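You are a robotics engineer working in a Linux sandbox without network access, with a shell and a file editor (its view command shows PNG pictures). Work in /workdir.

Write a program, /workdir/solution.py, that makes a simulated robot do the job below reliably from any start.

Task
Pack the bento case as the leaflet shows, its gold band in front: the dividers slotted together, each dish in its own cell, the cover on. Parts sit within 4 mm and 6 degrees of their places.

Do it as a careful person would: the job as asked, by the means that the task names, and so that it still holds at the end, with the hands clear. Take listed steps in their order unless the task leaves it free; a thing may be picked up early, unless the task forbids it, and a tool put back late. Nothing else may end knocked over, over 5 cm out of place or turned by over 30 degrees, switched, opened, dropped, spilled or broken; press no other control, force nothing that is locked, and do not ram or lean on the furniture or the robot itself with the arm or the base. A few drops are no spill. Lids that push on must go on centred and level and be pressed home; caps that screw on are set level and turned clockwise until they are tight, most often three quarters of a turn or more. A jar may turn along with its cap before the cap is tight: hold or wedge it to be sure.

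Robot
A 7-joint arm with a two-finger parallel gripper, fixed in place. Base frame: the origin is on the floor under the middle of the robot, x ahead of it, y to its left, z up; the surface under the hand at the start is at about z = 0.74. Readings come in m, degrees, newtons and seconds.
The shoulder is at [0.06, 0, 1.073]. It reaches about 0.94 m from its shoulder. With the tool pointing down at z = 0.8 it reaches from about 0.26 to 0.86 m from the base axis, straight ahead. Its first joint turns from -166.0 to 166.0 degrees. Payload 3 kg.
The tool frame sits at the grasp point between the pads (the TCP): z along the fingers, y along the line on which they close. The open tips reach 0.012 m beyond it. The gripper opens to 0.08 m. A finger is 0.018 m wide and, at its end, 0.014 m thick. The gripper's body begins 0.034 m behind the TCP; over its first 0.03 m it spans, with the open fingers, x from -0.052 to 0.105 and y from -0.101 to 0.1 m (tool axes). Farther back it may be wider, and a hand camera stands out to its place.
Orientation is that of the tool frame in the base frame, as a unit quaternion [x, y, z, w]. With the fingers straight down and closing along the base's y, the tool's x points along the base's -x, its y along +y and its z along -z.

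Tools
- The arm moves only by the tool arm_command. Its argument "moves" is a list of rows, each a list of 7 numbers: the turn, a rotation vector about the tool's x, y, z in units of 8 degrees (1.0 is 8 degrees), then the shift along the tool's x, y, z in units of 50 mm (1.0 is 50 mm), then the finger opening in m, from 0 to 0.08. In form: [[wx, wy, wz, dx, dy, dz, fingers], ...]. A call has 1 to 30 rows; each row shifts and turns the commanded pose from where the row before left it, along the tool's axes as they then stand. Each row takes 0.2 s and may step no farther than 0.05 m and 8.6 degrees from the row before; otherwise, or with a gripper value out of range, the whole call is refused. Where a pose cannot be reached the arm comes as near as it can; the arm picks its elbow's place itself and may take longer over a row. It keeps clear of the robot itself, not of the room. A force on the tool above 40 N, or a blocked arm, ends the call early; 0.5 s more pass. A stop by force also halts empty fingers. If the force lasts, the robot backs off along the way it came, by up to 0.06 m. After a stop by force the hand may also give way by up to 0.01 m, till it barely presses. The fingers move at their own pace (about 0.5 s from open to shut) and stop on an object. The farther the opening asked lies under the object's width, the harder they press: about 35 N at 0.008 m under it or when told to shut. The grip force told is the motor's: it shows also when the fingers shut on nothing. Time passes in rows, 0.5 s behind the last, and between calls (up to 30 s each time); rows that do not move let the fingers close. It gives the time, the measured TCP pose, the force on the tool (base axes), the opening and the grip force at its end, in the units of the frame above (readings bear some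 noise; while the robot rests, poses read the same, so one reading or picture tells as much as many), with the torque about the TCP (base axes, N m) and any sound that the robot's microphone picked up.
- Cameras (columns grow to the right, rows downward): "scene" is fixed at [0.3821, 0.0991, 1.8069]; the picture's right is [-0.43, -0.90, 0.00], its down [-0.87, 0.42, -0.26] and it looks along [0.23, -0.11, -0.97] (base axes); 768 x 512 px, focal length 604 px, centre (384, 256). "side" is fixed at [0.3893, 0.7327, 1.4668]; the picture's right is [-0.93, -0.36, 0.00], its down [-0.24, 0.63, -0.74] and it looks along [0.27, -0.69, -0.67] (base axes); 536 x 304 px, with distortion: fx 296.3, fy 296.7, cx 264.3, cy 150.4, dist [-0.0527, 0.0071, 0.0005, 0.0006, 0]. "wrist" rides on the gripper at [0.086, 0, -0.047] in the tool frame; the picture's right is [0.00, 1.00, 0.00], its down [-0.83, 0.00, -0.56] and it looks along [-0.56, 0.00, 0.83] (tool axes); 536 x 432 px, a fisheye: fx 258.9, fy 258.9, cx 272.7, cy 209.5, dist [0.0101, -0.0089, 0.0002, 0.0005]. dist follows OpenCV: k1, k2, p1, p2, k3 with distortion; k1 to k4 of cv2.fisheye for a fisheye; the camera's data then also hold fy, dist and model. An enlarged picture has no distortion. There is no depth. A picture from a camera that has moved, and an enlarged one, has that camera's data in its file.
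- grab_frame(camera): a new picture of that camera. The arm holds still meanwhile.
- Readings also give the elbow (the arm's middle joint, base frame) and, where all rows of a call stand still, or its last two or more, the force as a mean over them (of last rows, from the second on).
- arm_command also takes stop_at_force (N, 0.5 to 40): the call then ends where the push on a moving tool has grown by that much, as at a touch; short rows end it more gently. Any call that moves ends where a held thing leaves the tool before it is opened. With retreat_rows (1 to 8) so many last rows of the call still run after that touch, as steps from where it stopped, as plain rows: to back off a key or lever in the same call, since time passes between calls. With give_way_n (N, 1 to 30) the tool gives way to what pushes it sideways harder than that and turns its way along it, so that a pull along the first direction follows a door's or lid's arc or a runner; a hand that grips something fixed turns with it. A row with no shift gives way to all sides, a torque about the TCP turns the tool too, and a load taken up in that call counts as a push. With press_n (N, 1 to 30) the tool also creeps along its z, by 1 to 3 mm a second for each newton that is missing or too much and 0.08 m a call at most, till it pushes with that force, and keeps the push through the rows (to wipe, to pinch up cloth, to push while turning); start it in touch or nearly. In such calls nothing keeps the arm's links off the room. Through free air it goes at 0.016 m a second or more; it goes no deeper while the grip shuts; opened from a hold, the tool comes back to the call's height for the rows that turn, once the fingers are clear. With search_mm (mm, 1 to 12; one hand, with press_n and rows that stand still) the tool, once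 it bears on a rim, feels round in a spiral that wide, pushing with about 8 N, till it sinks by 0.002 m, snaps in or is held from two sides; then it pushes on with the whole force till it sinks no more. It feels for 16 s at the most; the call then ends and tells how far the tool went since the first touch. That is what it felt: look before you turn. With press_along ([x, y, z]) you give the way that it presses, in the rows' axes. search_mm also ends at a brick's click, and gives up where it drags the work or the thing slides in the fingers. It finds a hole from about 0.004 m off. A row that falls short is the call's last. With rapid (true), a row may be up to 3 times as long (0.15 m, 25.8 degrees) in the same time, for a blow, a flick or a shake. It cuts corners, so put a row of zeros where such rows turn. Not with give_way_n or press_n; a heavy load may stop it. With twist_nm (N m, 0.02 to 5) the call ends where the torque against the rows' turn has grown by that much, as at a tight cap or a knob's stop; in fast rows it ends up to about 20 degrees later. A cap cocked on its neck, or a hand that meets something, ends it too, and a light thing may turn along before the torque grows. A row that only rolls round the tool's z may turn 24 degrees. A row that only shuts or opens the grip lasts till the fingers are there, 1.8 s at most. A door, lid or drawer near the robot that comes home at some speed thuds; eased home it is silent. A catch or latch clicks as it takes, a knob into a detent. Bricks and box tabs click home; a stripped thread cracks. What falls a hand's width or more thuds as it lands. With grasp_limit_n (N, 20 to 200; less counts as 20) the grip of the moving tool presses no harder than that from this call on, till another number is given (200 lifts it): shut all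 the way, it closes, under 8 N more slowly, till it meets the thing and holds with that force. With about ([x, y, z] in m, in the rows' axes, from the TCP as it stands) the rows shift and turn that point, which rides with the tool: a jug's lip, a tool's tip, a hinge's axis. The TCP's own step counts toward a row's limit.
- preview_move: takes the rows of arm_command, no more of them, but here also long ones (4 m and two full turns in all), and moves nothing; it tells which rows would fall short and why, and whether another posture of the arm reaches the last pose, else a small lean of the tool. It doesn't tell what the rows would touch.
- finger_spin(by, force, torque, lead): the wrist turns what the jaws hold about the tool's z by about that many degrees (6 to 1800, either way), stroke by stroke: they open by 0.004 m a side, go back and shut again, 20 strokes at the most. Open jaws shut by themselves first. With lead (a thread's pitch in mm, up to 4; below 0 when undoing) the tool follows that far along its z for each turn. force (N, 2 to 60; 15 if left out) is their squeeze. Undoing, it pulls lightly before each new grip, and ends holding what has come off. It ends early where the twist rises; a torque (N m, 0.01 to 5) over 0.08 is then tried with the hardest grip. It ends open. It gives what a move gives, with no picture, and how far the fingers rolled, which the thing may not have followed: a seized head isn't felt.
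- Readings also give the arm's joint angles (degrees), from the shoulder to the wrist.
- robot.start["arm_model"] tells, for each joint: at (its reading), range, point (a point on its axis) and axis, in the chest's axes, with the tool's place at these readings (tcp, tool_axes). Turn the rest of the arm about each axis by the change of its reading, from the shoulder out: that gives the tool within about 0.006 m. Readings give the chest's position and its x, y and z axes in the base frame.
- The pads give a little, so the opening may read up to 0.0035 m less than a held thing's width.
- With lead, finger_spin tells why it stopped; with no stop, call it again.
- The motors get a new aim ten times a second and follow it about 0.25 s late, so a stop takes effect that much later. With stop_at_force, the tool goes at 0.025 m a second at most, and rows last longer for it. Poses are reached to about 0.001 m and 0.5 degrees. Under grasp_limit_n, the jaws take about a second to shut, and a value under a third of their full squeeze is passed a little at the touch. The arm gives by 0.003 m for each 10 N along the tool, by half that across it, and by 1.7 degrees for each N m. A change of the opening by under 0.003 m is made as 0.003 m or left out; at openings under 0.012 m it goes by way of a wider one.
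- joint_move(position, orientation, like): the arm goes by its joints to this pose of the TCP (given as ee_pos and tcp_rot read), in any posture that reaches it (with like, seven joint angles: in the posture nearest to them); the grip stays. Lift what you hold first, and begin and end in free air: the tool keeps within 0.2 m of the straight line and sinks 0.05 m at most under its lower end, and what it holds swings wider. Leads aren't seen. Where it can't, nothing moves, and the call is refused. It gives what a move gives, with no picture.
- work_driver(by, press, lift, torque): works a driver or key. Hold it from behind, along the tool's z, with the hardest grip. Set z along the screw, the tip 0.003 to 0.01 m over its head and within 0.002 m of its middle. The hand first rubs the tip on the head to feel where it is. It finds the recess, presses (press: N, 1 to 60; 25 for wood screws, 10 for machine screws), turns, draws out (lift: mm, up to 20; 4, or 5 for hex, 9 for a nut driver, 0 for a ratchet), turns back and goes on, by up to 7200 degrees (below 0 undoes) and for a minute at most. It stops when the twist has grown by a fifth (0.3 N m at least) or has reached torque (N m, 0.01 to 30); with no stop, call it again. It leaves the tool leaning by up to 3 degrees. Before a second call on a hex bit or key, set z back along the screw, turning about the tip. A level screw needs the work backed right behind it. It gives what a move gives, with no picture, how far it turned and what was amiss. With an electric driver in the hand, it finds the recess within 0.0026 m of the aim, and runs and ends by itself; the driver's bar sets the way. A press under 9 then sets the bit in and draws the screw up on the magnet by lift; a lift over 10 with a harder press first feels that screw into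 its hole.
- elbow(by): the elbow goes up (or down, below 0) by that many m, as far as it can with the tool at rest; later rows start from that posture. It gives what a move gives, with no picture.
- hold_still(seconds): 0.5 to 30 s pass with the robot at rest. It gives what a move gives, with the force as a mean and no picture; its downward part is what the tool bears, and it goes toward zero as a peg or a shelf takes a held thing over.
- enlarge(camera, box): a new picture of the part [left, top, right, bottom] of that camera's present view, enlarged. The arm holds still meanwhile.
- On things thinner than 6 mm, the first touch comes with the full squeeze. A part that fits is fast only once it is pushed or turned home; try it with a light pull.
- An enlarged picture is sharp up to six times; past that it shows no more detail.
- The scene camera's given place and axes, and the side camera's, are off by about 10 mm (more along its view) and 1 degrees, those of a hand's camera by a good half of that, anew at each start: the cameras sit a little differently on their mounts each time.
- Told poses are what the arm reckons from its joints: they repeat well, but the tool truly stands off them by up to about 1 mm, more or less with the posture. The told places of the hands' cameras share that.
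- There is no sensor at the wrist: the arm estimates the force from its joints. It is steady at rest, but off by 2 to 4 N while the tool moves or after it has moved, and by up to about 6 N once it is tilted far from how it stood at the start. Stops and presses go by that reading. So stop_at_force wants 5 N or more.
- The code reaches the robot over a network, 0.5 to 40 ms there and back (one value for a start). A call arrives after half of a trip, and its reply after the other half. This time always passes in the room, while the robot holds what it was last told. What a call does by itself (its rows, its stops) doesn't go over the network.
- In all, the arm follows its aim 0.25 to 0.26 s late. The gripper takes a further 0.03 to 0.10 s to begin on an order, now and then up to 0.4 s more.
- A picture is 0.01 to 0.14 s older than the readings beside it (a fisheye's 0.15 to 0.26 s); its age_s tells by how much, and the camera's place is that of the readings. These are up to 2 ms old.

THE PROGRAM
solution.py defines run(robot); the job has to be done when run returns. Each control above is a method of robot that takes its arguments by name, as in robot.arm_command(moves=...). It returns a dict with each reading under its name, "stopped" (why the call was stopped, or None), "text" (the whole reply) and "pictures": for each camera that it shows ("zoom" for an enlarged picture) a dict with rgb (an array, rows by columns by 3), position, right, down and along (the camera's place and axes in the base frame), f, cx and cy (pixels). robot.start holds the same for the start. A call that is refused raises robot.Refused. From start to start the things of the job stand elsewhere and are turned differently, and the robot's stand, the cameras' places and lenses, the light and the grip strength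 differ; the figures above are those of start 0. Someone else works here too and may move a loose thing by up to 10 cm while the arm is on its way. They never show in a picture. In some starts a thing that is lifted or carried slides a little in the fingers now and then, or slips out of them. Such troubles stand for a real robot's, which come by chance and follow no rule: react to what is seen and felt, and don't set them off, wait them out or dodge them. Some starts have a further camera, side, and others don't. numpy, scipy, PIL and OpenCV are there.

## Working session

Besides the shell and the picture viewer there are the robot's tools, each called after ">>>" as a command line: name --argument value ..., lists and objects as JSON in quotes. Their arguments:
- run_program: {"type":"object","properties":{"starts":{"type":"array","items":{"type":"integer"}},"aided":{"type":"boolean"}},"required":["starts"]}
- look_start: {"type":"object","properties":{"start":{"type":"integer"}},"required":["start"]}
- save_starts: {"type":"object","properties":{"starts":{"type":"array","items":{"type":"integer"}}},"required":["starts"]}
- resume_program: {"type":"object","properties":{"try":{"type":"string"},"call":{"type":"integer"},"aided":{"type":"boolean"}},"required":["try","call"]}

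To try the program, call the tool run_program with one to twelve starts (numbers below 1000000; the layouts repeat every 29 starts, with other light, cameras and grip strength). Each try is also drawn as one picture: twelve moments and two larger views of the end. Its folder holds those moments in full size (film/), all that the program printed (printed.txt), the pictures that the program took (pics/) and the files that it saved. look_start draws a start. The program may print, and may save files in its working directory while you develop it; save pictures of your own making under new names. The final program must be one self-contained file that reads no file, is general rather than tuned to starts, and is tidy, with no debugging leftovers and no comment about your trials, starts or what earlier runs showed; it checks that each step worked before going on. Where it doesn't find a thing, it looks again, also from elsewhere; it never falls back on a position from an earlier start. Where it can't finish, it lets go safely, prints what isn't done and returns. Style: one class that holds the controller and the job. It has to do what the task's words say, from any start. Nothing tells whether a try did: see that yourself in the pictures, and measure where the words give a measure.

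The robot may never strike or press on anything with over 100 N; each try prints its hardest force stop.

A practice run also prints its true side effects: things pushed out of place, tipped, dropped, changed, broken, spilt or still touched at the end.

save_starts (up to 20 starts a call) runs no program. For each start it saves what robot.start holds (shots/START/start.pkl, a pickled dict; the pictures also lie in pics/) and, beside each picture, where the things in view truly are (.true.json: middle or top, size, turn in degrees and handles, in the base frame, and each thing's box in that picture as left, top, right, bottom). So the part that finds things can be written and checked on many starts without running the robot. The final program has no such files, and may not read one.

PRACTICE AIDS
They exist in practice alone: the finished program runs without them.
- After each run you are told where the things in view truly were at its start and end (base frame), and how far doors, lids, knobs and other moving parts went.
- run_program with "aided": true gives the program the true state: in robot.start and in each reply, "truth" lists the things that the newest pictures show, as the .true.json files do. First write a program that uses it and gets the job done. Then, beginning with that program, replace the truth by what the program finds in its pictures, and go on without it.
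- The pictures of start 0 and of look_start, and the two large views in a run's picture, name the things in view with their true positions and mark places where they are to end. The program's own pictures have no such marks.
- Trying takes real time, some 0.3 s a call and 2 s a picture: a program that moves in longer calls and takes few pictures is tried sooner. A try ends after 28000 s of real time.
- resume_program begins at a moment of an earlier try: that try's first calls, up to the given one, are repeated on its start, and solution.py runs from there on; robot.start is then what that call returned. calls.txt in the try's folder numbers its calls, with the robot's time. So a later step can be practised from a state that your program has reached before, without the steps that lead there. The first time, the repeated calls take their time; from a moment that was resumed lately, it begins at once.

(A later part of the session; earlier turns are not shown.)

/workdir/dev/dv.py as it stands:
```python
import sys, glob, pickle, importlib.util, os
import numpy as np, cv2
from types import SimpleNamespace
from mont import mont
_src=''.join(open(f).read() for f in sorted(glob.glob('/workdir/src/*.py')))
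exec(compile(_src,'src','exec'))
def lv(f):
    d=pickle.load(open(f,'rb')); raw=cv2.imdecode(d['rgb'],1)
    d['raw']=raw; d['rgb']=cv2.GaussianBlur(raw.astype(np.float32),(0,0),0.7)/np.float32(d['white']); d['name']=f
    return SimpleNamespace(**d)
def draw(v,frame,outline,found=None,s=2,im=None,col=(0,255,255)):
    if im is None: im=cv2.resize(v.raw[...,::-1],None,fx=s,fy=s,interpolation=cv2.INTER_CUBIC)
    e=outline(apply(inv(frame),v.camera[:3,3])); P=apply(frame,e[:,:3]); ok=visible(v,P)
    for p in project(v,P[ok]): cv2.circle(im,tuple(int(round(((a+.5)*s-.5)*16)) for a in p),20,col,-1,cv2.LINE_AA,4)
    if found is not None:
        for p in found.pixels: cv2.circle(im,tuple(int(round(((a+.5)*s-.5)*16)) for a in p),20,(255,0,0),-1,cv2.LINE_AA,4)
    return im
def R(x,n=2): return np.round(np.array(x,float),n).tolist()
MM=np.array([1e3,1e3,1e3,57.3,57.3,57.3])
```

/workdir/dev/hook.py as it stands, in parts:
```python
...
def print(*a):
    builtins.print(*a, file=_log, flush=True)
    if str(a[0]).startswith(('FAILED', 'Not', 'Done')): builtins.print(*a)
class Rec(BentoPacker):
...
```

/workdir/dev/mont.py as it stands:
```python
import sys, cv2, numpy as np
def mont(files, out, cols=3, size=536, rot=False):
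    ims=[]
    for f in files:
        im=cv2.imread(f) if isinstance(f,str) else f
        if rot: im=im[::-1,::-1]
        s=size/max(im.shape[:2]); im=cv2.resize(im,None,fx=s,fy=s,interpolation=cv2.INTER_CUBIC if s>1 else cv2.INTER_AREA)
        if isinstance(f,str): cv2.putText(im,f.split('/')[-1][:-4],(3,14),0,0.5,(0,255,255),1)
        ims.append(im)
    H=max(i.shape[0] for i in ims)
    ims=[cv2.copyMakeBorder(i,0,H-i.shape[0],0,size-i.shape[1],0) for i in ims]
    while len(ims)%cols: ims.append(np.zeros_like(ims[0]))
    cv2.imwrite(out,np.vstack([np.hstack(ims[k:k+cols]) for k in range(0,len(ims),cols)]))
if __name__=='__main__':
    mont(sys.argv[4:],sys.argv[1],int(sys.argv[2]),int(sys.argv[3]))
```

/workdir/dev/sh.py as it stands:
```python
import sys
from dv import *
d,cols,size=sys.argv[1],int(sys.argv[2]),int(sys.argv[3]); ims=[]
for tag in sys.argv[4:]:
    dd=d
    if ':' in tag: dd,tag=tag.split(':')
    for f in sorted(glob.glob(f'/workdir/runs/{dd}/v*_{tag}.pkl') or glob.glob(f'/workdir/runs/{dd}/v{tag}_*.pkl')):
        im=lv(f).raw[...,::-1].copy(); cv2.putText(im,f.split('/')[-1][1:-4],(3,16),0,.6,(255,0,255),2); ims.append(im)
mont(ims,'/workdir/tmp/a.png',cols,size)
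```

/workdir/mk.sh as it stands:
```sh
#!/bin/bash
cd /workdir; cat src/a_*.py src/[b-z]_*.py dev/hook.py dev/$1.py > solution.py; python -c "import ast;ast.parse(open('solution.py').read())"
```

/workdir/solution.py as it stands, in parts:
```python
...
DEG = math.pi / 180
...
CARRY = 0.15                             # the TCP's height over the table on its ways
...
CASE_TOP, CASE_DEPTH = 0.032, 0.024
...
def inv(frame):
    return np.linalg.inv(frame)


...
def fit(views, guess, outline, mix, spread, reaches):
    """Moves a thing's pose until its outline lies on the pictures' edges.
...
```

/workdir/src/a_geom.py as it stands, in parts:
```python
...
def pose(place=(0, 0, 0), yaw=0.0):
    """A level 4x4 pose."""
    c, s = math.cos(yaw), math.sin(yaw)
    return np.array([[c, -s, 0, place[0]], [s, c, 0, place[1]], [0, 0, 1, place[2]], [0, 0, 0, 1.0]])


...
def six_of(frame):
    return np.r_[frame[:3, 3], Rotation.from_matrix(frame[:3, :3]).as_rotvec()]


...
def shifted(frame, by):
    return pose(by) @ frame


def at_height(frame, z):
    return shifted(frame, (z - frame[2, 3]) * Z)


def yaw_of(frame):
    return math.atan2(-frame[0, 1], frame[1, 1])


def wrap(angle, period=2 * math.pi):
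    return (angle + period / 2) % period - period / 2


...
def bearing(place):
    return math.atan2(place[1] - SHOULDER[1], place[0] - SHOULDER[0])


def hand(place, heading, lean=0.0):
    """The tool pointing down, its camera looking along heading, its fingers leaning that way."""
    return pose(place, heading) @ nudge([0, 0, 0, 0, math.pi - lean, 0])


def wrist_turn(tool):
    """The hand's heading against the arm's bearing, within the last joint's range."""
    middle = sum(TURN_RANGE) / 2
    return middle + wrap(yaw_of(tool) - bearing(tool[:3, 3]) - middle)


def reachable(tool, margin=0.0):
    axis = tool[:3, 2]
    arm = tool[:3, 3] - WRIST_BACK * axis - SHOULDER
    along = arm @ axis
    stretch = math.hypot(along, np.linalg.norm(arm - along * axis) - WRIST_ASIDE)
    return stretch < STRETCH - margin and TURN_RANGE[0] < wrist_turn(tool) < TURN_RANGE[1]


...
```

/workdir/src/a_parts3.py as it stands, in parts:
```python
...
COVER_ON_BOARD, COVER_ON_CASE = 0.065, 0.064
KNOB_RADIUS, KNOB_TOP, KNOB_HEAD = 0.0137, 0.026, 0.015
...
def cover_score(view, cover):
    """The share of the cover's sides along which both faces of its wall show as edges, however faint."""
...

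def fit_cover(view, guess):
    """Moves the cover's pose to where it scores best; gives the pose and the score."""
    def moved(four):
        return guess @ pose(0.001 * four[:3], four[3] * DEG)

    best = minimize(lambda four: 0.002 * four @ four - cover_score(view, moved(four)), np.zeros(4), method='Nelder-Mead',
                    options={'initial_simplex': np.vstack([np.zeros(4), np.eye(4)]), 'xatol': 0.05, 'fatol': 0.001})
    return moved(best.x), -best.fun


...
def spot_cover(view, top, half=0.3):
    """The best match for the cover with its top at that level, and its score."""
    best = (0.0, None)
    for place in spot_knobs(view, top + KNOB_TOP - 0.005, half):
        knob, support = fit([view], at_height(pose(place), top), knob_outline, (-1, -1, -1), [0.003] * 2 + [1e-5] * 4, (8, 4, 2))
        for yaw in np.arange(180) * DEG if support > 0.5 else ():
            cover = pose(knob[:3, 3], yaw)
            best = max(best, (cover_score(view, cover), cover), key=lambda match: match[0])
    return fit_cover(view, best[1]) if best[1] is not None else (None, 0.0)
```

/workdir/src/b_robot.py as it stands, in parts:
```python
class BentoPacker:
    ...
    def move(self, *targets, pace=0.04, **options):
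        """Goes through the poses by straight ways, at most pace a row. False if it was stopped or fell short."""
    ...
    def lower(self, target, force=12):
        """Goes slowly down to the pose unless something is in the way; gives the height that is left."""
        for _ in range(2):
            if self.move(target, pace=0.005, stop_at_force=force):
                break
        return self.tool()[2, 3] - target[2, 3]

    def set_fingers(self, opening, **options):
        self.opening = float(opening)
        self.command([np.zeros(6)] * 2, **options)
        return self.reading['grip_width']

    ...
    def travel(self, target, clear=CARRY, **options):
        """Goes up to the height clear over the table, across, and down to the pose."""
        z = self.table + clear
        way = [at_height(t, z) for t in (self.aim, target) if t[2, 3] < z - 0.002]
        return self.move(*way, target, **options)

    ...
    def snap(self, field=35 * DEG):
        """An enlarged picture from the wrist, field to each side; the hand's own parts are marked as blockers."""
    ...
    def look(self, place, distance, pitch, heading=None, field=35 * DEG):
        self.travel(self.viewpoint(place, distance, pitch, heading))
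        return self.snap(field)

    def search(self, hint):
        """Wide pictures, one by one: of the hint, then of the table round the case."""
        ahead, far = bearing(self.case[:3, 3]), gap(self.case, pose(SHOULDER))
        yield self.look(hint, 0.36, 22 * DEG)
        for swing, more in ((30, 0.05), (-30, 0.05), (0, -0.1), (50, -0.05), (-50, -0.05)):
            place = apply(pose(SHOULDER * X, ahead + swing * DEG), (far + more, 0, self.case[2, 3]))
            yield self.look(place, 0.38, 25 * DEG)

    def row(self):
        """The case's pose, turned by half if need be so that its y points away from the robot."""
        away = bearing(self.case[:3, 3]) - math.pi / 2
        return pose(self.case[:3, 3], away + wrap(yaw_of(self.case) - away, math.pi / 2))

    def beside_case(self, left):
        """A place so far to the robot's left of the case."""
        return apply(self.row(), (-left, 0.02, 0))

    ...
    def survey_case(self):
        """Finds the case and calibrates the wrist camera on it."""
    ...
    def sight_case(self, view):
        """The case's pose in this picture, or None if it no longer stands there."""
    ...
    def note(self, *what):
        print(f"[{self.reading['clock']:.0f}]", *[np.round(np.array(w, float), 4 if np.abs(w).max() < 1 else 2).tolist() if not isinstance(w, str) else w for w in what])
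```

```bash
cd /workdir; python - <<'E'
s=open('src/a_parts3.py').read()
s=s.replace("def fit_cover(view, guess):","def fit_cover(views, guess):")
s=s.replace("""    best = minimize(lambda four: 0.002 * four @ four - cover_score(view, moved(four)), np.zeros(4), method='Nelder-Mead',
""","""    def cost(four):
        return 0.002 * four @ four - np.mean([cover_score(view, moved(four)) for view in views])

    best = minimize(cost, np.zeros(4), method='Nelder-Mead',
""")
s=s.replace("fit_cover(view, best[1])","fit_cover([view], best[1])")
open('src/a_parts3.py','w').write(s)
E
cat > src/e_cover.py <<'E'

    # ------------------------------------------------------------ the cover

    def find_cover(self, hint):
        """Looks for the cover and measures it from above."""
        self.opening = 0.08
        top = self.table + COVER_ON_BOARD
        for view in self.search(hint):
            cover, score = spot_cover(view, top)
            self.note('cover seen', score)
            if score > 0.3:
                ahead = bearing(cover[:3, 3])
                views = [self.look(cover[:3, 3], 0.25, 8 * DEG, ahead + turn * DEG) for turn in (90, 0)]
                cover, score = spot_cover(views[0], top, 0.1)
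                if score > 0.3:
                    cover, score = fit_cover(views, cover)
                    self.note('cover measured', score, cover[:3, 3], yaw_of(cover) / DEG)
                    if score > 0.42:
                        return cover
        raise RuntimeError('the cover is not to be seen')

    def cover_grip(self, cover, seat):
        """The tool's pose on the knob from which the cover gets onto the seat with the least turning."""
        cover = pose(cover[:3, 3], yaw_of(seat) + wrap(yaw_of(cover) - yaw_of(seat), math.pi))
        options = []
        for heading, lean in product(np.arange(4) * 90 * DEG, range(0, 16, 3)):
            grip = hand((KNOB_TOP - 0.006) * Z, heading, lean * DEG)
            tools = [at_height(t @ grip, z) for t in (cover, seat) for z in ((t @ grip)[2, 3], self.table + CARRY)]
            options.append((99 * (not all(reachable(t, 0.003) for t in tools)) + lean + sum(abs(wrist_turn(t)) for t in tools),
                            cover @ grip, inv(grip)))
        return min(options, key=lambda option: option[0])[1:]
E
cat > dev/e10.py <<'E'
def tr(b, name):
    t = [t for t in b._truth or [] if t['name'] == name]
    return t and (t[0]['centre'], t[0]['yaw'], t[0]['tilt'])
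def run(robot):
    b = Rec(robot)
    b.tag = 'cal'; b.survey_case()
    b.tag = 'cover'; b.verbose = True
    cover = b.find_cover(b.beside_case(0.25))
    print('true', tr(b, 'clear cover'), tr(b, 'bento case'))
    seat = pose((0, 0, COVER_ON_CASE - CASE_TOP))
    take, held = b.cover_grip(cover, b.case @ seat)
    b.opening = 0.045
    b.travel(at_height(take, b.table + CARRY))
    b.tag = 'pre'; v = b.snap(42 * DEG)
    k, s = fit([v], take @ held, knob_outline, (-1, -1, -1), [0.003] * 2 + [1e-5] * 4, (12, 4, 2))
    b.note('knob', s, six_of(inv(take @ held) @ k) * 1e3)
    b.move(shifted(take, .02 * Z)); b.lower(take); b.note('width', b.set_fingers(0))
    b.move(shifted(take, .02 * Z), pace=.01)
    b.travel(at_height(pose(b.beside_case(0.24) - 0.04 * b.row()[:3, 1], yaw_of(take @ held)) @ inv(held), b.table + CARRY))
    b.tag = 'held'; b.snap(48 * DEG)
    b.travel(at_height(b.case @ seat @ inv(held), b.table + CARRY))
    b.tag = 'over'; b.sight_case(b.snap(42 * DEG))
    b.move(b.case @ seat @ pose(0.03 * Z) @ inv(held), pace=0.02)
    b.tag = 'near'; b.sight_case(b.snap(48 * DEG))
    print('true', tr(b, 'clear cover'), tr(b, 'bento case'))
    for dx, dy, dw in ((0,0,0),(2,0,0),(-2,0,0),(3.5,0,0),(-3.5,0,0),(0,2,0),(0,-2,0),(0,3.5,0),(0,-3.5,0),(0,0,1.5),(0,0,-1.5),(0,0,3),(0,0,-3),(0,0,0)):
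        s = b.case @ seat @ pose((dx * 1e-3, dy * 1e-3, 0), dw * DEG)
        b.verbose = False
        b.move(s @ pose(0.03 * Z) @ inv(held), pace=0.01)
        left = b.lower(s @ inv(held), 8)
        b.tag = 'try'; b.snap(48 * DEG)
        print('TRY', dx, dy, dw, round(left * 1e3, 1), b.reading['contact_force'], b.reading['moment'], tr(b, 'clear cover'), tr(b, 'bento case'))
        if (dx, dy, dw) != (0, 0, 0) or True: last = s; b.move(s @ pose(0.03 * Z) @ inv(held), pace=0.01)
    b.lower(last @ inv(held)); b.set_fingers(.045); b.move(shifted(b.aim, .03 * Z))
    b.opening = .08; b.tag = 'end'; b.look(b.case[:3, 3], .27, 10 * DEG)
    print('true', tr(b, 'clear cover'), tr(b, 'bento case'))
E
./mk.sh e10
```

```text
(no output)
```

>>> run_program --starts '[0,8]' --aided true

```text
start 0: the program ran to its end; ended at 164 s after 137 calls; force stops 0; side effects: none; picture: runs/022_start0/film.png
truly, at the start (base frame, m): bento case middle [0.633, -0.018, 0.756], turned -95.0 degrees; long green divider middle [0.698, 0.395, 0.761], turned -2.0 degrees; short pale divider middle [0.699, 0.449, 0.761], turned -2.0 degrees; long green divider middle [0.697, 0.368, 0.761], turned -2.0 degrees; short pale divider middle [0.699, 0.422, 0.761], turned -2.0 degrees; clear cover middle [0.68, 0.227, 0.79], turned 174.0 degrees; blue omelette dish middle [0.659, -0.363, 0.764], turned -91.0 degrees; yellow black bean dish middle [0.735, -0.208, 0.764], turned -91.0 degrees; green radish dish middle [0.586, -0.283, 0.764], turned -91.0 degrees; teal carrot dish middle [0.733, -0.364, 0.764], turned -91.0 degrees; purple knotweed dish middle [0.587, -0.205, 0.764], turned -91.0 degrees; white pork dish middle [0.734, -0.286, 0.764], turned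 -91.0 degrees; pink soy bean dish middle [0.585, -0.361, 0.764], turned -91.0 degrees; brown rice dish middle [0.661, -0.207, 0.764], turned -91.0 degrees; orange plum dish middle [0.66, -0.285, 0.764], turned -91.0 degrees; divider board middle [0.695, 0.299, 0.749], turned -92.0 degrees
truly, at the end (base frame, m): bento case middle [0.634, -0.019, 0.756], turned -93.0 degrees; long green divider middle [0.698, 0.395, 0.761], turned -2.0 degrees; short pale divider middle [0.699, 0.449, 0.761], turned -2.0 degrees; long green divider middle [0.697, 0.368, 0.761], turned -2.0 degrees; short pale divider middle [0.699, 0.422, 0.761], turned -2.0 degrees; clear cover middle [0.635, -0.018, 0.789], turned 87.0 degrees; blue omelette dish middle [0.659, -0.363, 0.764], turned -91.0 degrees; yellow black bean dish middle [0.735, -0.208, 0.764], turned -91.0 degrees; green radish dish middle [0.586, -0.283, 0.764], turned -91.0 degrees; teal carrot dish middle [0.733, -0.364, 0.764], turned -91.0 degrees; purple knotweed dish middle [0.587, -0.205, 0.764], turned -91.0 degrees; white pork dish middle [0.734, -0.286, 0.764], turned -91.0 degrees; pink soy bean dish middle [0.585, -0.361, 0.764], turned -91.0 degrees; brown rice dish middle [0.661, -0.207, 0.764], turned -91.0 degrees; orange plum dish middle [0.66, -0.285, 0.764], turned -91.0 degrees; bento leaflet middle [0.932, 0.008, 0.873], turned -90.0 degrees

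start 8: the program ran to its end; ended at 145 s after 126 calls; force stops 0; side effects: none; picture: runs/022_start8/film.png
truly, at the start (base frame, m): bento case middle [0.644, 0.002, 0.756], turned -94.0 degrees; long green divider middle [0.647, 0.404, 0.761], turned 2.0 degrees; short pale divider middle [0.645, 0.458, 0.761], turned 2.0 degrees; long green divider middle [0.648, 0.377, 0.761], turned 2.0 degrees; short pale divider middle [0.646, 0.431, 0.761], turned 2.0 degrees; clear cover middle [0.653, 0.244, 0.79], turned -88.0 degrees; blue omelette dish middle [0.685, -0.37, 0.764], turned -74.0 degrees; yellow black bean dish middle [0.712, -0.199, 0.764], turned -74.0 degrees; green radish dish middle [0.592, -0.316, 0.764], turned -74.0 degrees; teal carrot dish middle [0.756, -0.349, 0.764], turned -74.0 degrees; purple knotweed dish middle [0.57, -0.241, 0.764], turned -74.0 degrees; white pork dish middle [0.734, -0.274, 0.764], turned -74.0 degrees; pink soy bean dish middle [0.614, -0.39, 0.764], turned -74.0 degrees; brown rice dish middle [0.641, -0.22, 0.764], turned -74.0 degrees; orange plum dish middle [0.663, -0.295, 0.764], turned -74.0 degrees; square steel tray middle [0.663, -0.295, 0.75], turned -74.0 degrees
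truly, at the end (base frame, m): bento case middle [0.644, 0.002, 0.756], turned -94.0 degrees; long green divider middle [0.647, 0.404, 0.761], turned 2.0 degrees; short pale divider middle [0.645, 0.458, 0.761], turned 2.0 degrees; long green divider middle [0.648, 0.377, 0.761], turned 2.0 degrees; short pale divider middle [0.646, 0.431, 0.761], turned 2.0 degrees; clear cover middle [0.643, 0.002, 0.789], turned -94.0 degrees; blue omelette dish middle [0.685, -0.37, 0.764], turned -74.0 degrees; yellow black bean dish middle [0.712, -0.199, 0.764], turned -74.0 degrees; green radish dish middle [0.592, -0.316, 0.764], turned -74.0 degrees; teal carrot dish middle [0.756, -0.349, 0.764], turned -74.0 degrees; purple knotweed dish middle [0.57, -0.241, 0.764], turned -74.0 degrees; white pork dish middle [0.734, -0.274, 0.764], turned -74.0 degrees; pink soy bean dish middle [0.614, -0.39, 0.764], turned -74.0 degrees; brown rice dish middle [0.641, -0.22, 0.764], turned -74.0 degrees; orange plum dish middle [0.663, -0.295, 0.764], turned -74.0 degrees; bento leaflet middle [0.94, -0.012, 0.873], turned -91.0 degrees
```

```bash
cd /workdir; for s in 0 8; do grep -v '~' runs/022_start$s/log.txt | cut -c1-220; done; cd dev; python sh.py 022_start0 3 560 pre held over near end 022_start8:near
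```

```text
[0] rough case 0.7559 [0.6386, -0.0063, 0.772]
[7] case 0.9142 [1.06, 0.98, 0.96]
[28] calibrated 0.832 [-2.46, -2.86, 16.4, -0.1, 0.22, 0.1] [0.6338, -0.0186, 0.7721] -94.58
[33] cover seen 0.5493
[43] cover measured 0.5906 [0.6805, 0.2259, 0.8049] 173.7
true ([0.68, 0.227, 0.79], 174.0, 0) ([0.633, -0.018, 0.756], -95.0, 0)
[47] knob 0.5682 [-0.2319, -0.4909, -0.0001, 0.0, 0.0, 0.0]
[51] width 0.0272
[60] sight case 0.9883 [-0.0694, 0.2077, -0.2329, 0.2136]
[63] sight case 0.9585 [-0.2862, 0.3717, -0.7675, 0.0242]
true ([0.634, -0.018, 0.813], 85.0, 0) ([0.633, -0.018, 0.756], -95.0, 0)
TRY 0 0 0 5.7 [-1.7, -0.8, -1.3] [0.06, 0.1, -0.01] ([0.635, -0.018, 0.789], 85.0, 0) ([0.633, -0.018, 0.756], -95.0, 0)
TRY 2 0 0 5.9 [0.0, -0.4, -0.9] [0.19, 0.1, -0.04] ([0.635, -0.02, 0.789], 85.0, 0) ([0.634, -0.019, 0.756], -95.0, 0)
TRY -2 0 0 6.1 [-1.4, 0.3, 0.3] [-0.03, 0.12, -0.08] ([0.635, -0.017, 0.789], 85.0, 0) ([0.634, -0.018, 0.756], -95.0, 0)
TRY 3.5 0 0 5.9 [-1.1, 1.9, 2.3] [-0.24, 0.13, -0.22] ([0.635, -0.021, 0.789], 85.0, 0) ([0.634, -0.019, 0.756], -95.0, 0)
TRY -3.5 0 0 7.3 [-2.3, -3.7, 0.2] [-0.09, -0.03, -0.12] ([0.636, -0.016, 0.79], 86.0, 0) ([0.634, -0.018, 0.756], -94.0, 0)
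TRY 0 2 0 7.8 [1.8, -0.8, -0.6] [0.13, 0.33, 0.01] ([0.636, -0.017, 0.79], 86.0, 1) ([0.635, -0.016, 0.756], -94.0, 0)
TRY 0 -2 0 6.6 [-2.7, 1.6, 0.2] [-0.19, -0.26, -0.09] ([0.634, -0.018, 0.789], 86.0, 0) ([0.635, -0.016, 0.756], -94.0, 0)
TRY 0 3.5 0 7.3 [-3.5, 1.7, 1.1] [-0.16, 0.1, 0.03] ([0.637, -0.019, 0.79], 86.0, 0) ([0.636, -0.017, 0.756], -94.0, 0)
TRY 0 -3.5 0 7.0 [1.1, -0.3, -1.4] [-0.13, 0.03, -0.09] ([0.633, -0.018, 0.789], 86.0, 0) ([0.634, -0.017, 0.756], -94.0, 0)
TRY 0 0 1.5 7.1 [-1.5, 0.0, 0.1] [-0.16, -0.03, -0.16] ([0.634, -0.018, 0.789], 87.0, 0) ([0.633, -0.018, 0.756], -94.0, 0)
TRY 0 0 -1.5 7.5 [0.0, -0.3, -2.0] [-0.04, 0.09, -0.03] ([0.635, -0.018, 0.789], 85.0, 0) ([0.634, -0.018, 0.756], -95.0, 0)
TRY 0 0 3 7.6 [-0.4, -0.4, -3.9] [-0.09, 0.24, 0.01] ([0.635, -0.018, 0.789], 88.0, 0) ([0.634, -0.018, 0.756], -91.0, 0)
TRY 0 0 -3 7.5 [-0.7, -0.4, 0.1] [0.15, 0.01, 0.0] ([0.634, -0.019, 0.789], 85.0, 0) ([0.634, -0.018, 0.756], -95.0, 0)
TRY 0 0 0 7.7 [-1.6, -1.7, -2.4] [0.02, -0.05, -0.1] ([0.634, -0.018, 0.789], 87.0, 0) ([0.634, -0.019, 0.756], -94.0, 0)
true ([0.635, -0.018, 0.789], 87.0, 0) ([0.634, -0.019, 0.756], -93.0, 0)
[0] rough case 0.9571 [0.6475, 0.0093, 0.772]
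[6] case 0.9798 [1.07, 1.01, 0.93]
[27] calibrated 0.7826 [-9.46, -3.04, 2.03, 0.76, -0.14, -0.67] [0.6447, 0.0013, 0.7718] -94.34
[32] cover seen 0.5283
[42] cover measured 0.6435 [0.6538, 0.2429, 0.8035] 92.54
true ([0.653, 0.244, 0.79], -88.0, 0) ([0.644, 0.002, 0.756], -94.0, 0)
[45] knob 1.0 [-0.1241, 0.075, -0.0002, 0.0, 0.0, 0.0]
[49] width 0.027
[57] sight case 0.8711 [0.1757, 0.1442, -0.1782, 0.4864]
[59] sight case 0.9231 [-0.0165, -0.012, -0.5982, 0.1932]
true ([0.644, 0.002, 0.82], -95.0, 0) ([0.644, 0.002, 0.756], -94.0, 0)
TRY 0 0 0 -0.5 [-0.5, -0.2, -3.9] [0.27, 0.03, 0.03] ([0.645, 0.002, 0.79], -95.0, 0) ([0.644, 0.002, 0.756], -94.0, 0)
TRY 2 0 0 -0.3 [-1.4, -1.4, -2.9] [0.35, 0.01, -0.02] ([0.645, 0.0, 0.791], -94.0, 0) ([0.644, 0.002, 0.756], -94.0, 0)
TRY -2 0 0 -0.4 [-0.3, 0.3, -3.2] [0.46, -0.02, 0.05] ([0.645, 0.004, 0.791], -95.0, 1) ([0.644, 0.002, 0.756], -94.0, 0)
TRY 3.5 0 0 -0.2 [-0.1, 0.4, -2.7] [0.13, 0.22, -0.15] ([0.645, 0.0, 0.791], -94.0, 1) ([0.644, 0.002, 0.756], -94.0, 0)
TRY -3.5 0 0 -0.2 [-0.4, -1.8, -3.0] [0.2, 0.12, 0.16] ([0.645, 0.004, 0.792], -94.0, 2) ([0.644, 0.002, 0.756], -94.0, 0)
TRY 0 2 0 0.1 [-2.0, 0.3, -2.0] [0.3, -0.09, -0.06] ([0.646, 0.002, 0.792], -94.0, 1) ([0.645, 0.002, 0.756], -94.0, 0)
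TRY 0 -2 0 -0.6 [0.1, -0.1, -4.0] [0.01, 0.05, 0.0] ([0.643, 0.002, 0.792], -94.0, 1) ([0.645, 0.002, 0.756], -94.0, 0)
TRY 0 3.5 0 0.4 [-2.3, -0.8, -2.7] [0.62, 0.01, -0.04] ([0.647, 0.002, 0.792], -94.0, 2) ([0.645, 0.002, 0.756], -94.0, 0)
TRY 0 -3.5 0 0.0 [-0.3, -0.4, -2.8] [0.34, -0.03, -0.12] ([0.642, 0.002, 0.792], -94.0, 2) ([0.645, 0.002, 0.756], -94.0, 0)
TRY 0 0 1.5 21.0 [0.0, 0.1, -2.5] [0.23, 0.07, -0.11] ([0.645, 0.002, 0.813], -93.0, 0) ([0.644, 0.002, 0.756], -94.0, 0)
TRY 0 0 -1.5 20.7 [-0.7, -0.3, -3.9] [0.12, -0.12, 0.08] ([0.645, 0.002, 0.813], -96.0, 0) ([0.644, 0.002, 0.756], -94.0, 0)
TRY 0 0 3 20.6 [-1.2, -0.5, -3.3] [0.26, 0.02, -0.09] ([0.645, 0.002, 0.813], -91.0, 0) ([0.644, 0.002, 0.756], -94.0, 0)
TRY 0 0 -3 20.6 [0.3, -0.3, -3.1] [0.27, -0.02, -0.05] ([0.645, 0.002, 0.813], -97.0, 0) ([0.644, 0.002, 0.756], -94.0, 0)
TRY 0 0 0 -0.3 [-0.6, 0.4, -3.5] [0.09, -0.03, -0.2] ([0.645, 0.001, 0.792], -94.0, 0) ([0.644, 0.002, 0.756], -94.0, 0)
true ([0.643, 0.002, 0.789], -94.0, 0) ([0.644, 0.002, 0.756], -94.0, 0)
```

View /workdir/tmp/a.png

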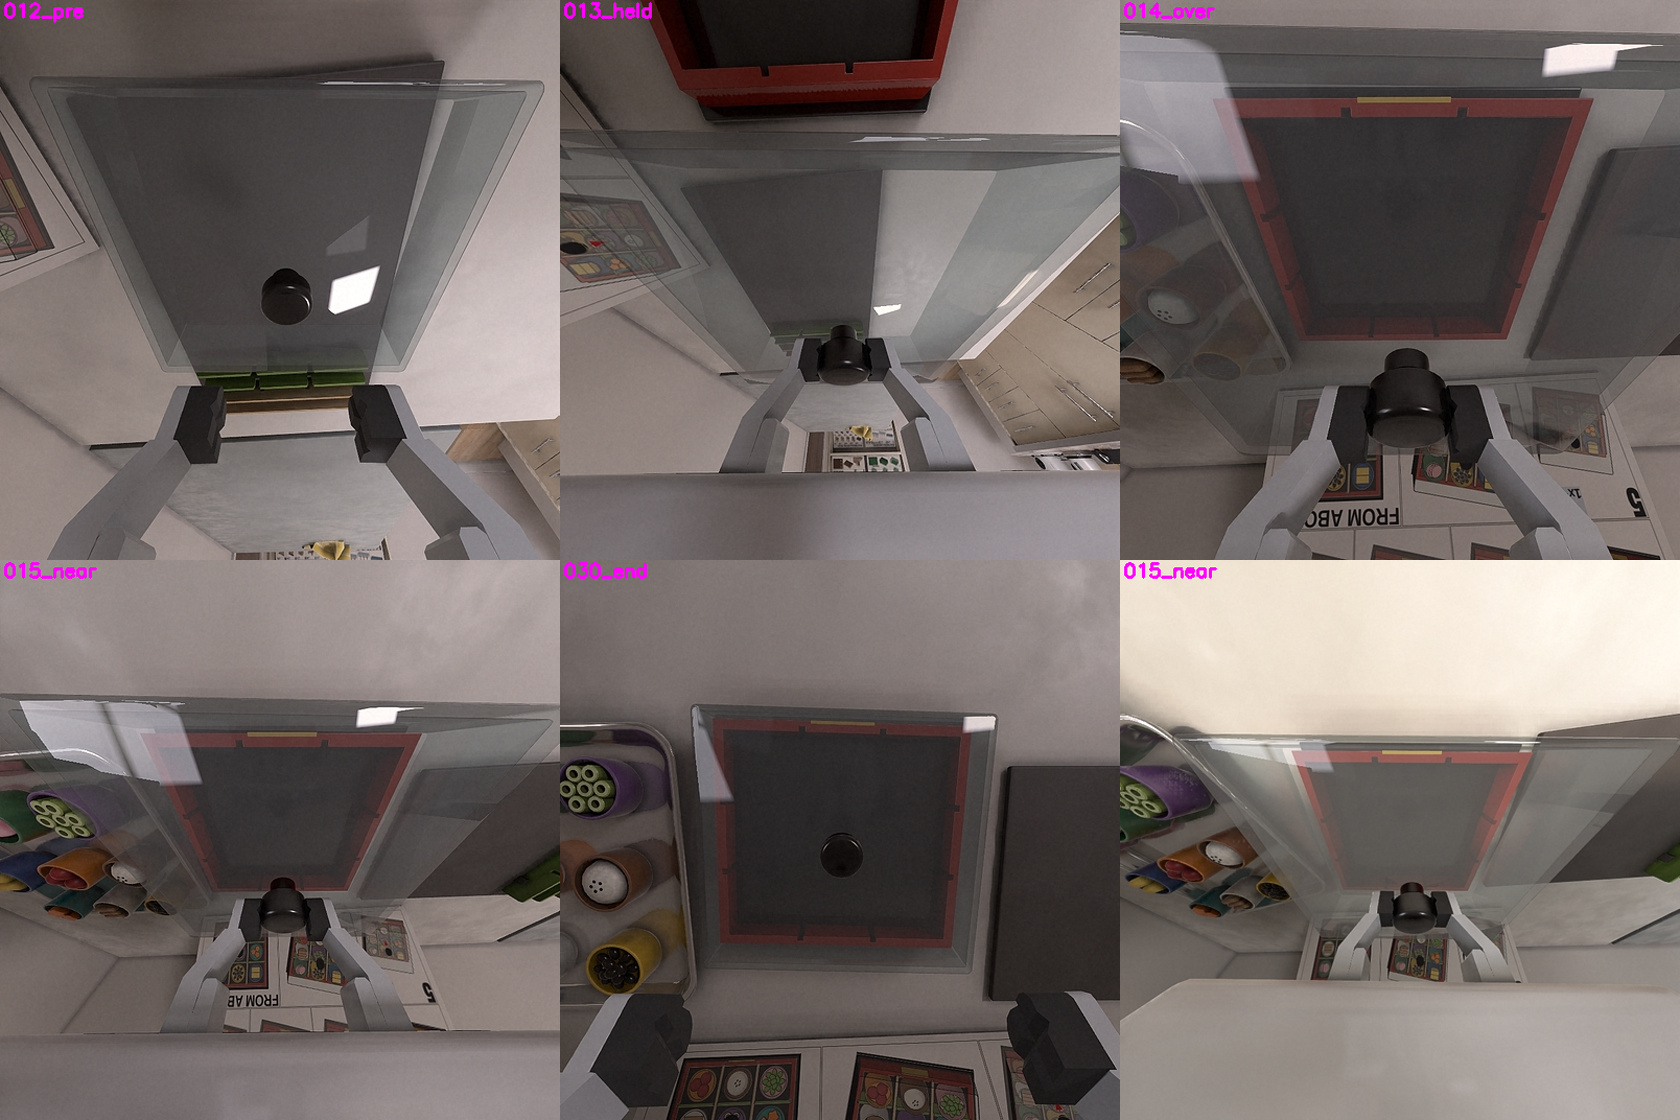

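```bash
cd /workdir/dev; cat > c4.py <<'E'
from dv import *
ims=[]
for s,hd in ((0,90),(8,0)):
    for f in sorted(glob.glob(f'/workdir/runs/022_start{s}/v*.pkl')):
        if not any(k in f for k in ('pre','held','over','near','end','016_try','025_try')): continue
        v=lv(f); t=[t for t in v.truth if 'cover' in t['name']]
        if not t: print(f,'none'); continue
        t=t[0]
        F=pose((*t['centre'][:2],t['centre'][2]+.015),t['yaw']*DEG)
        c,sc=fit_cover([v],F)
        k,ks=fit([v],F,knob_outline,(-1,-1,-1),[.003]*3+[1e-5]*3,(12,4,2))
        print(f.split('/')[-1],R(sc),R(six_of(inv(F)@c)*MM,1),'knob',R(ks),R(six_of(inv(F)@k)[:3]*1e3,1),'in tool',R(six_of(inv(v.tool)@c)[:3]*1e3,1),R(wrap(yaw_of(c)-yaw_of(v.tool),math.pi/2)/DEG), R(wrap(yaw_of(c)-yaw_of(v.case),math.pi/2)/DEG))
        if any(k in f for k in ('over','near','end')):
            im=draw(v,k,knob_outline); im=draw(v,c,lambda e:COVER_EDGES.reshape(-1,9)[::3],im=im); ims.append(im)
mont(ims,'/workdir/tmp/a.png',3,640)
E
python c4.py
```

```text
v009_cover.pkl 0.55 [0.4, 0.5, 0.4, 0.0, 0.0, -0.5] knob 1.0 [-0.9, 0.3, -2.6] in tool [-122.2, -5.4, 230.7] -27.07 -1.96
v010_cover.pkl 0.61 [-0.4, 0.3, -0.3, 0.0, 0.0, -0.5] knob 1.0 [-0.1, 0.1, -3.3] in tool [-63.9, -2.7, 174.1] -26.56 -1.88
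v011_cover.pkl 0.6 [-0.7, 1.2, -0.1, 0.0, 0.0, -0.3] knob 0.95 [-0.5, 0.7, -3.1] in tool [-64.3, -2.4, 173.9] -26.45 -1.7
v012_pre.pkl 0.45 [-0.1, -0.9, -0.3, 0.0, 0.0, -0.3] knob 1.0 [-0.1, -1.7, -3.4] in tool [-2.7, 0.6, 85.1] -0.11 -1.74
v013_held.pkl 0.23 [0.7, 0.4, 1.4, 0.0, 0.0, 1.4] knob 0.95 [-0.5, 0.1, -1.2] in tool [-1.5, 0.8, 17.8] 1.63 0.01
v014_over.pkl 0.17 [-0.1, -1.2, -1.1, 0.0, 0.0, 1.5] knob 0.75 [-0.2, -0.3, -0.8] in tool [-2.4, -0.8, 27.0] 1.3 1.12
v015_near.pkl 0.23 [-0.2, 0.9, 1.4, 0.0, 0.0, 0.5] knob 0.95 [-0.2, -1.6, -1.3] in tool [0.2, -0.1, 24.2] 0.2 0.02
v016_try.pkl 0.3 [-1.0, -1.8, 1.5, 0.0, 0.0, 0.0] knob 0.85 [-0.3, -0.2, -1.1] in tool [-2.9, -1.4, 23.9] -0.39 -0.43
v025_try.pkl 0.22 [-1.3, 1.0, 1.4, 0.0, 0.0, 1.0] knob 0.85 [-0.3, -0.2, -0.9] in tool [0.0, -1.6, 25.3] 1.07 2.57
v030_end.pkl 0.56 [-0.0, -0.6, 0.1, 0.0, 0.0, -0.4] knob 0.93 [0.2, -0.8, -4.1] in tool [-61.0, -2.1, 160.5] -1.62 1.14
v009_cover.pkl 0.52 [0.9, 0.9, -0.9, 0.0, 0.0, 0.5] knob 1.0 [0.8, 1.1, -2.3] in tool [-75.7, -4.9, 229.9] -19.19 6.86
v010_cover.pkl 0.65 [1.2, 0.7, -1.5, 0.0, 0.0, 0.5] knob 1.0 [1.1, 0.7, -2.5] in tool [-49.9, -10.1, 164.7] -19.58 6.87
v011_cover.pkl 0.63 [0.8, 0.9, -1.2, 0.0, 0.0, 0.3] knob 1.0 [0.9, 0.7, -1.7] in tool [-50.4, -9.8, 164.6] -20.08 6.61
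v012_pre.pkl 0.52 [-1.1, 1.5, 2.3, 0.0, 0.0, 0.4] knob 1.0 [0.8, 2.5, -3.3] in tool [-1.4, 1.8, 82.3] -0.04 6.71
v013_held.pkl 0.28 [-0.6, 0.5, 0.5, 0.0, 0.0, 0.0] knob 0.85 [0.6, 0.5, -1.6] in tool [-1.0, 1.6, 17.7] -0.4 6.35
v014_over.pkl 0.22 [0.2, 0.5, 0.8, 0.0, 0.0, 0.6] knob 0.85 [0.4, 0.6, -1.7] in tool [-1.1, 0.3, 17.4] 0.01 -0.1
v015_near.pkl 0.29 [-0.0, 1.1, 0.8, 0.0, 0.0, 0.6] knob 0.85 [0.2, 0.5, -1.3] in tool [-0.9, 0.6, 17.4] -0.03 -0.14
v016_try.pkl 0.32 [-0.9, 1.8, 2.1, 0.0, 0.0, 1.4] knob 0.9 [-0.1, -0.1, -1.3] in tool [-2.3, 1.6, 16.1] 0.82 0.69
v025_try.pkl 0.27 [-0.7, 1.4, 0.4, 0.0, 0.0, 0.5] knob 0.95 [0.1, 0.6, -1.4] in tool [-1.2, 1.5, 16.3] 0.23 1.77
v030_end.pkl 0.51 [0.7, 0.4, -1.2, 0.0, 0.0, -0.2] knob 0.96 [0.8, 0.5, -2.8] in tool [-46.9, -9.9, 153.3] -4.19 0.06
```

View /workdir/tmp/a.png

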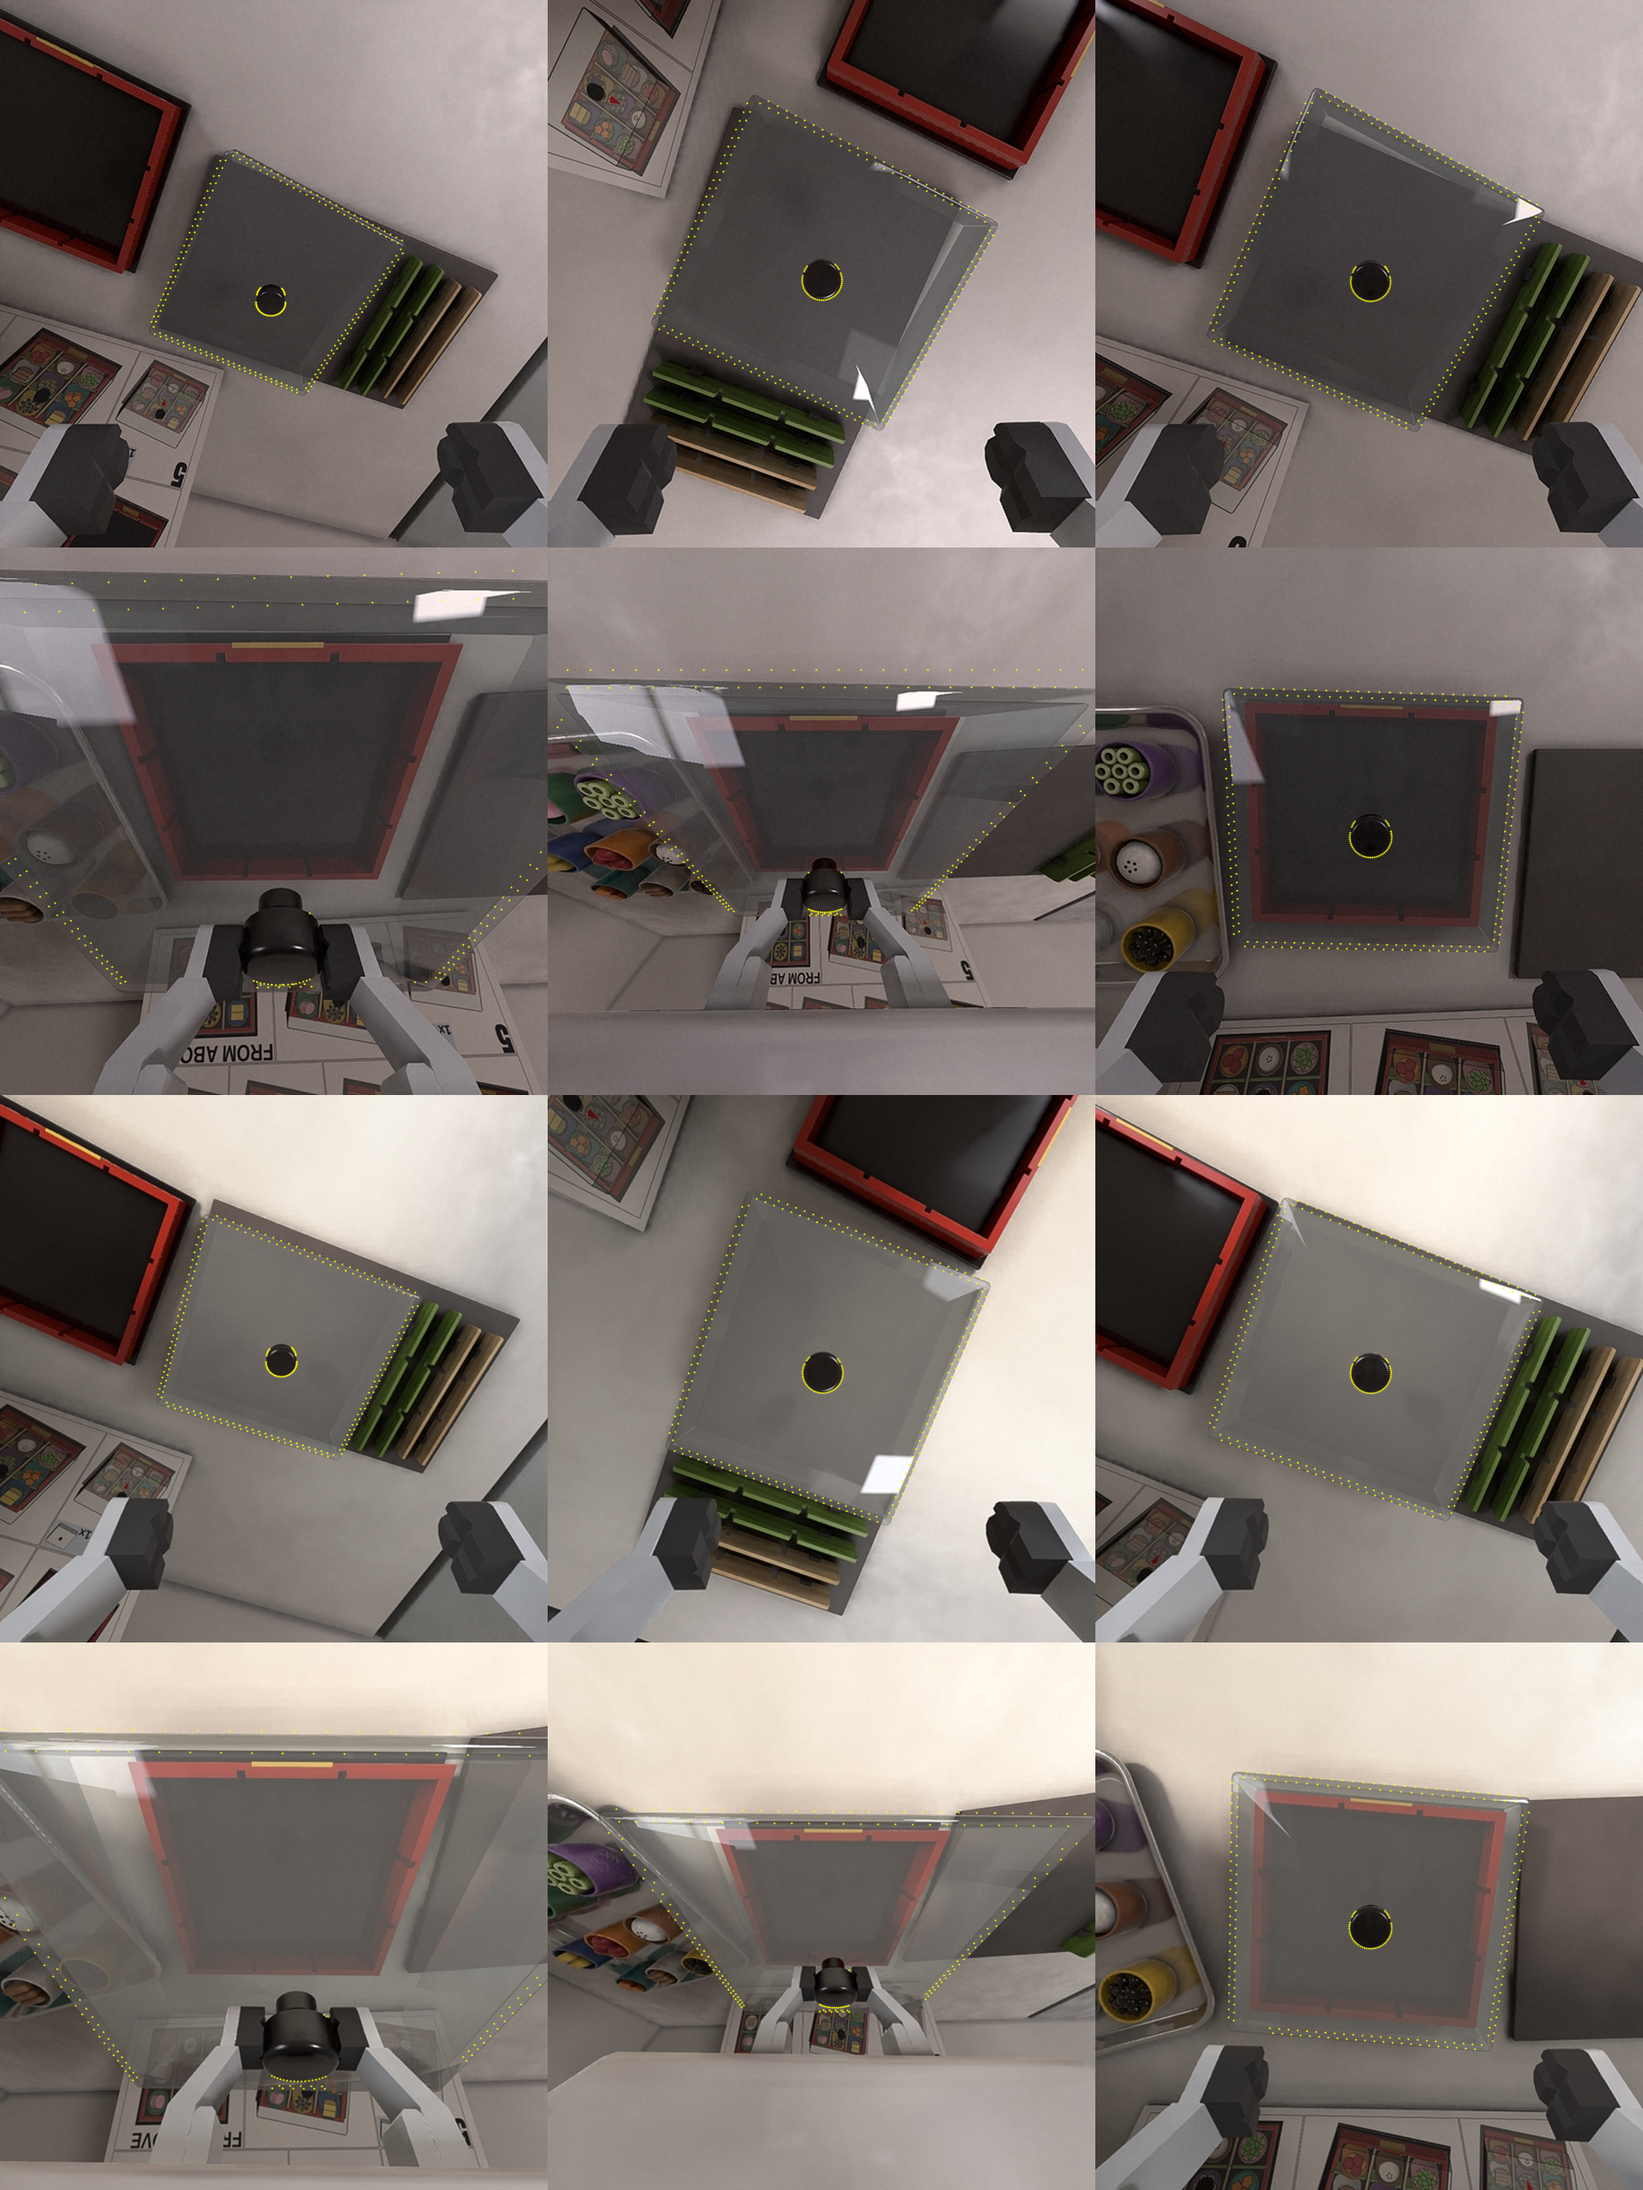

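>>> look_start --start 16

```text
clock: 0.0
ee_pos: [0.3348, -0.3513, 1.0463]
tcp_rot: [0.0, 1.0, 0.0, 0.0]
contact_force: [0.0, 0.0, 0.0]
moment: [0.0, 0.0, 0.0]
grip_width: 0.0799
finger_force: 0.0
joint angles: [9.3, -29.8, -57.2, 138.4, -28.2, 62.0, -29.9]
elbow: [-0.046, -0.088, 1.3691]
chest position: [-0.0, 0.0, 1.0729]
chest axes: [[1.0, 0.0, 0.0], [0.0, 1.0, 0.0], [0.0, 0.0, 1.0]]
pictures: runs/023_start16/pics/000_scene.png, runs/023_start16/pics/000_wrist.png, runs/023_start16/pics/000_side.png
```

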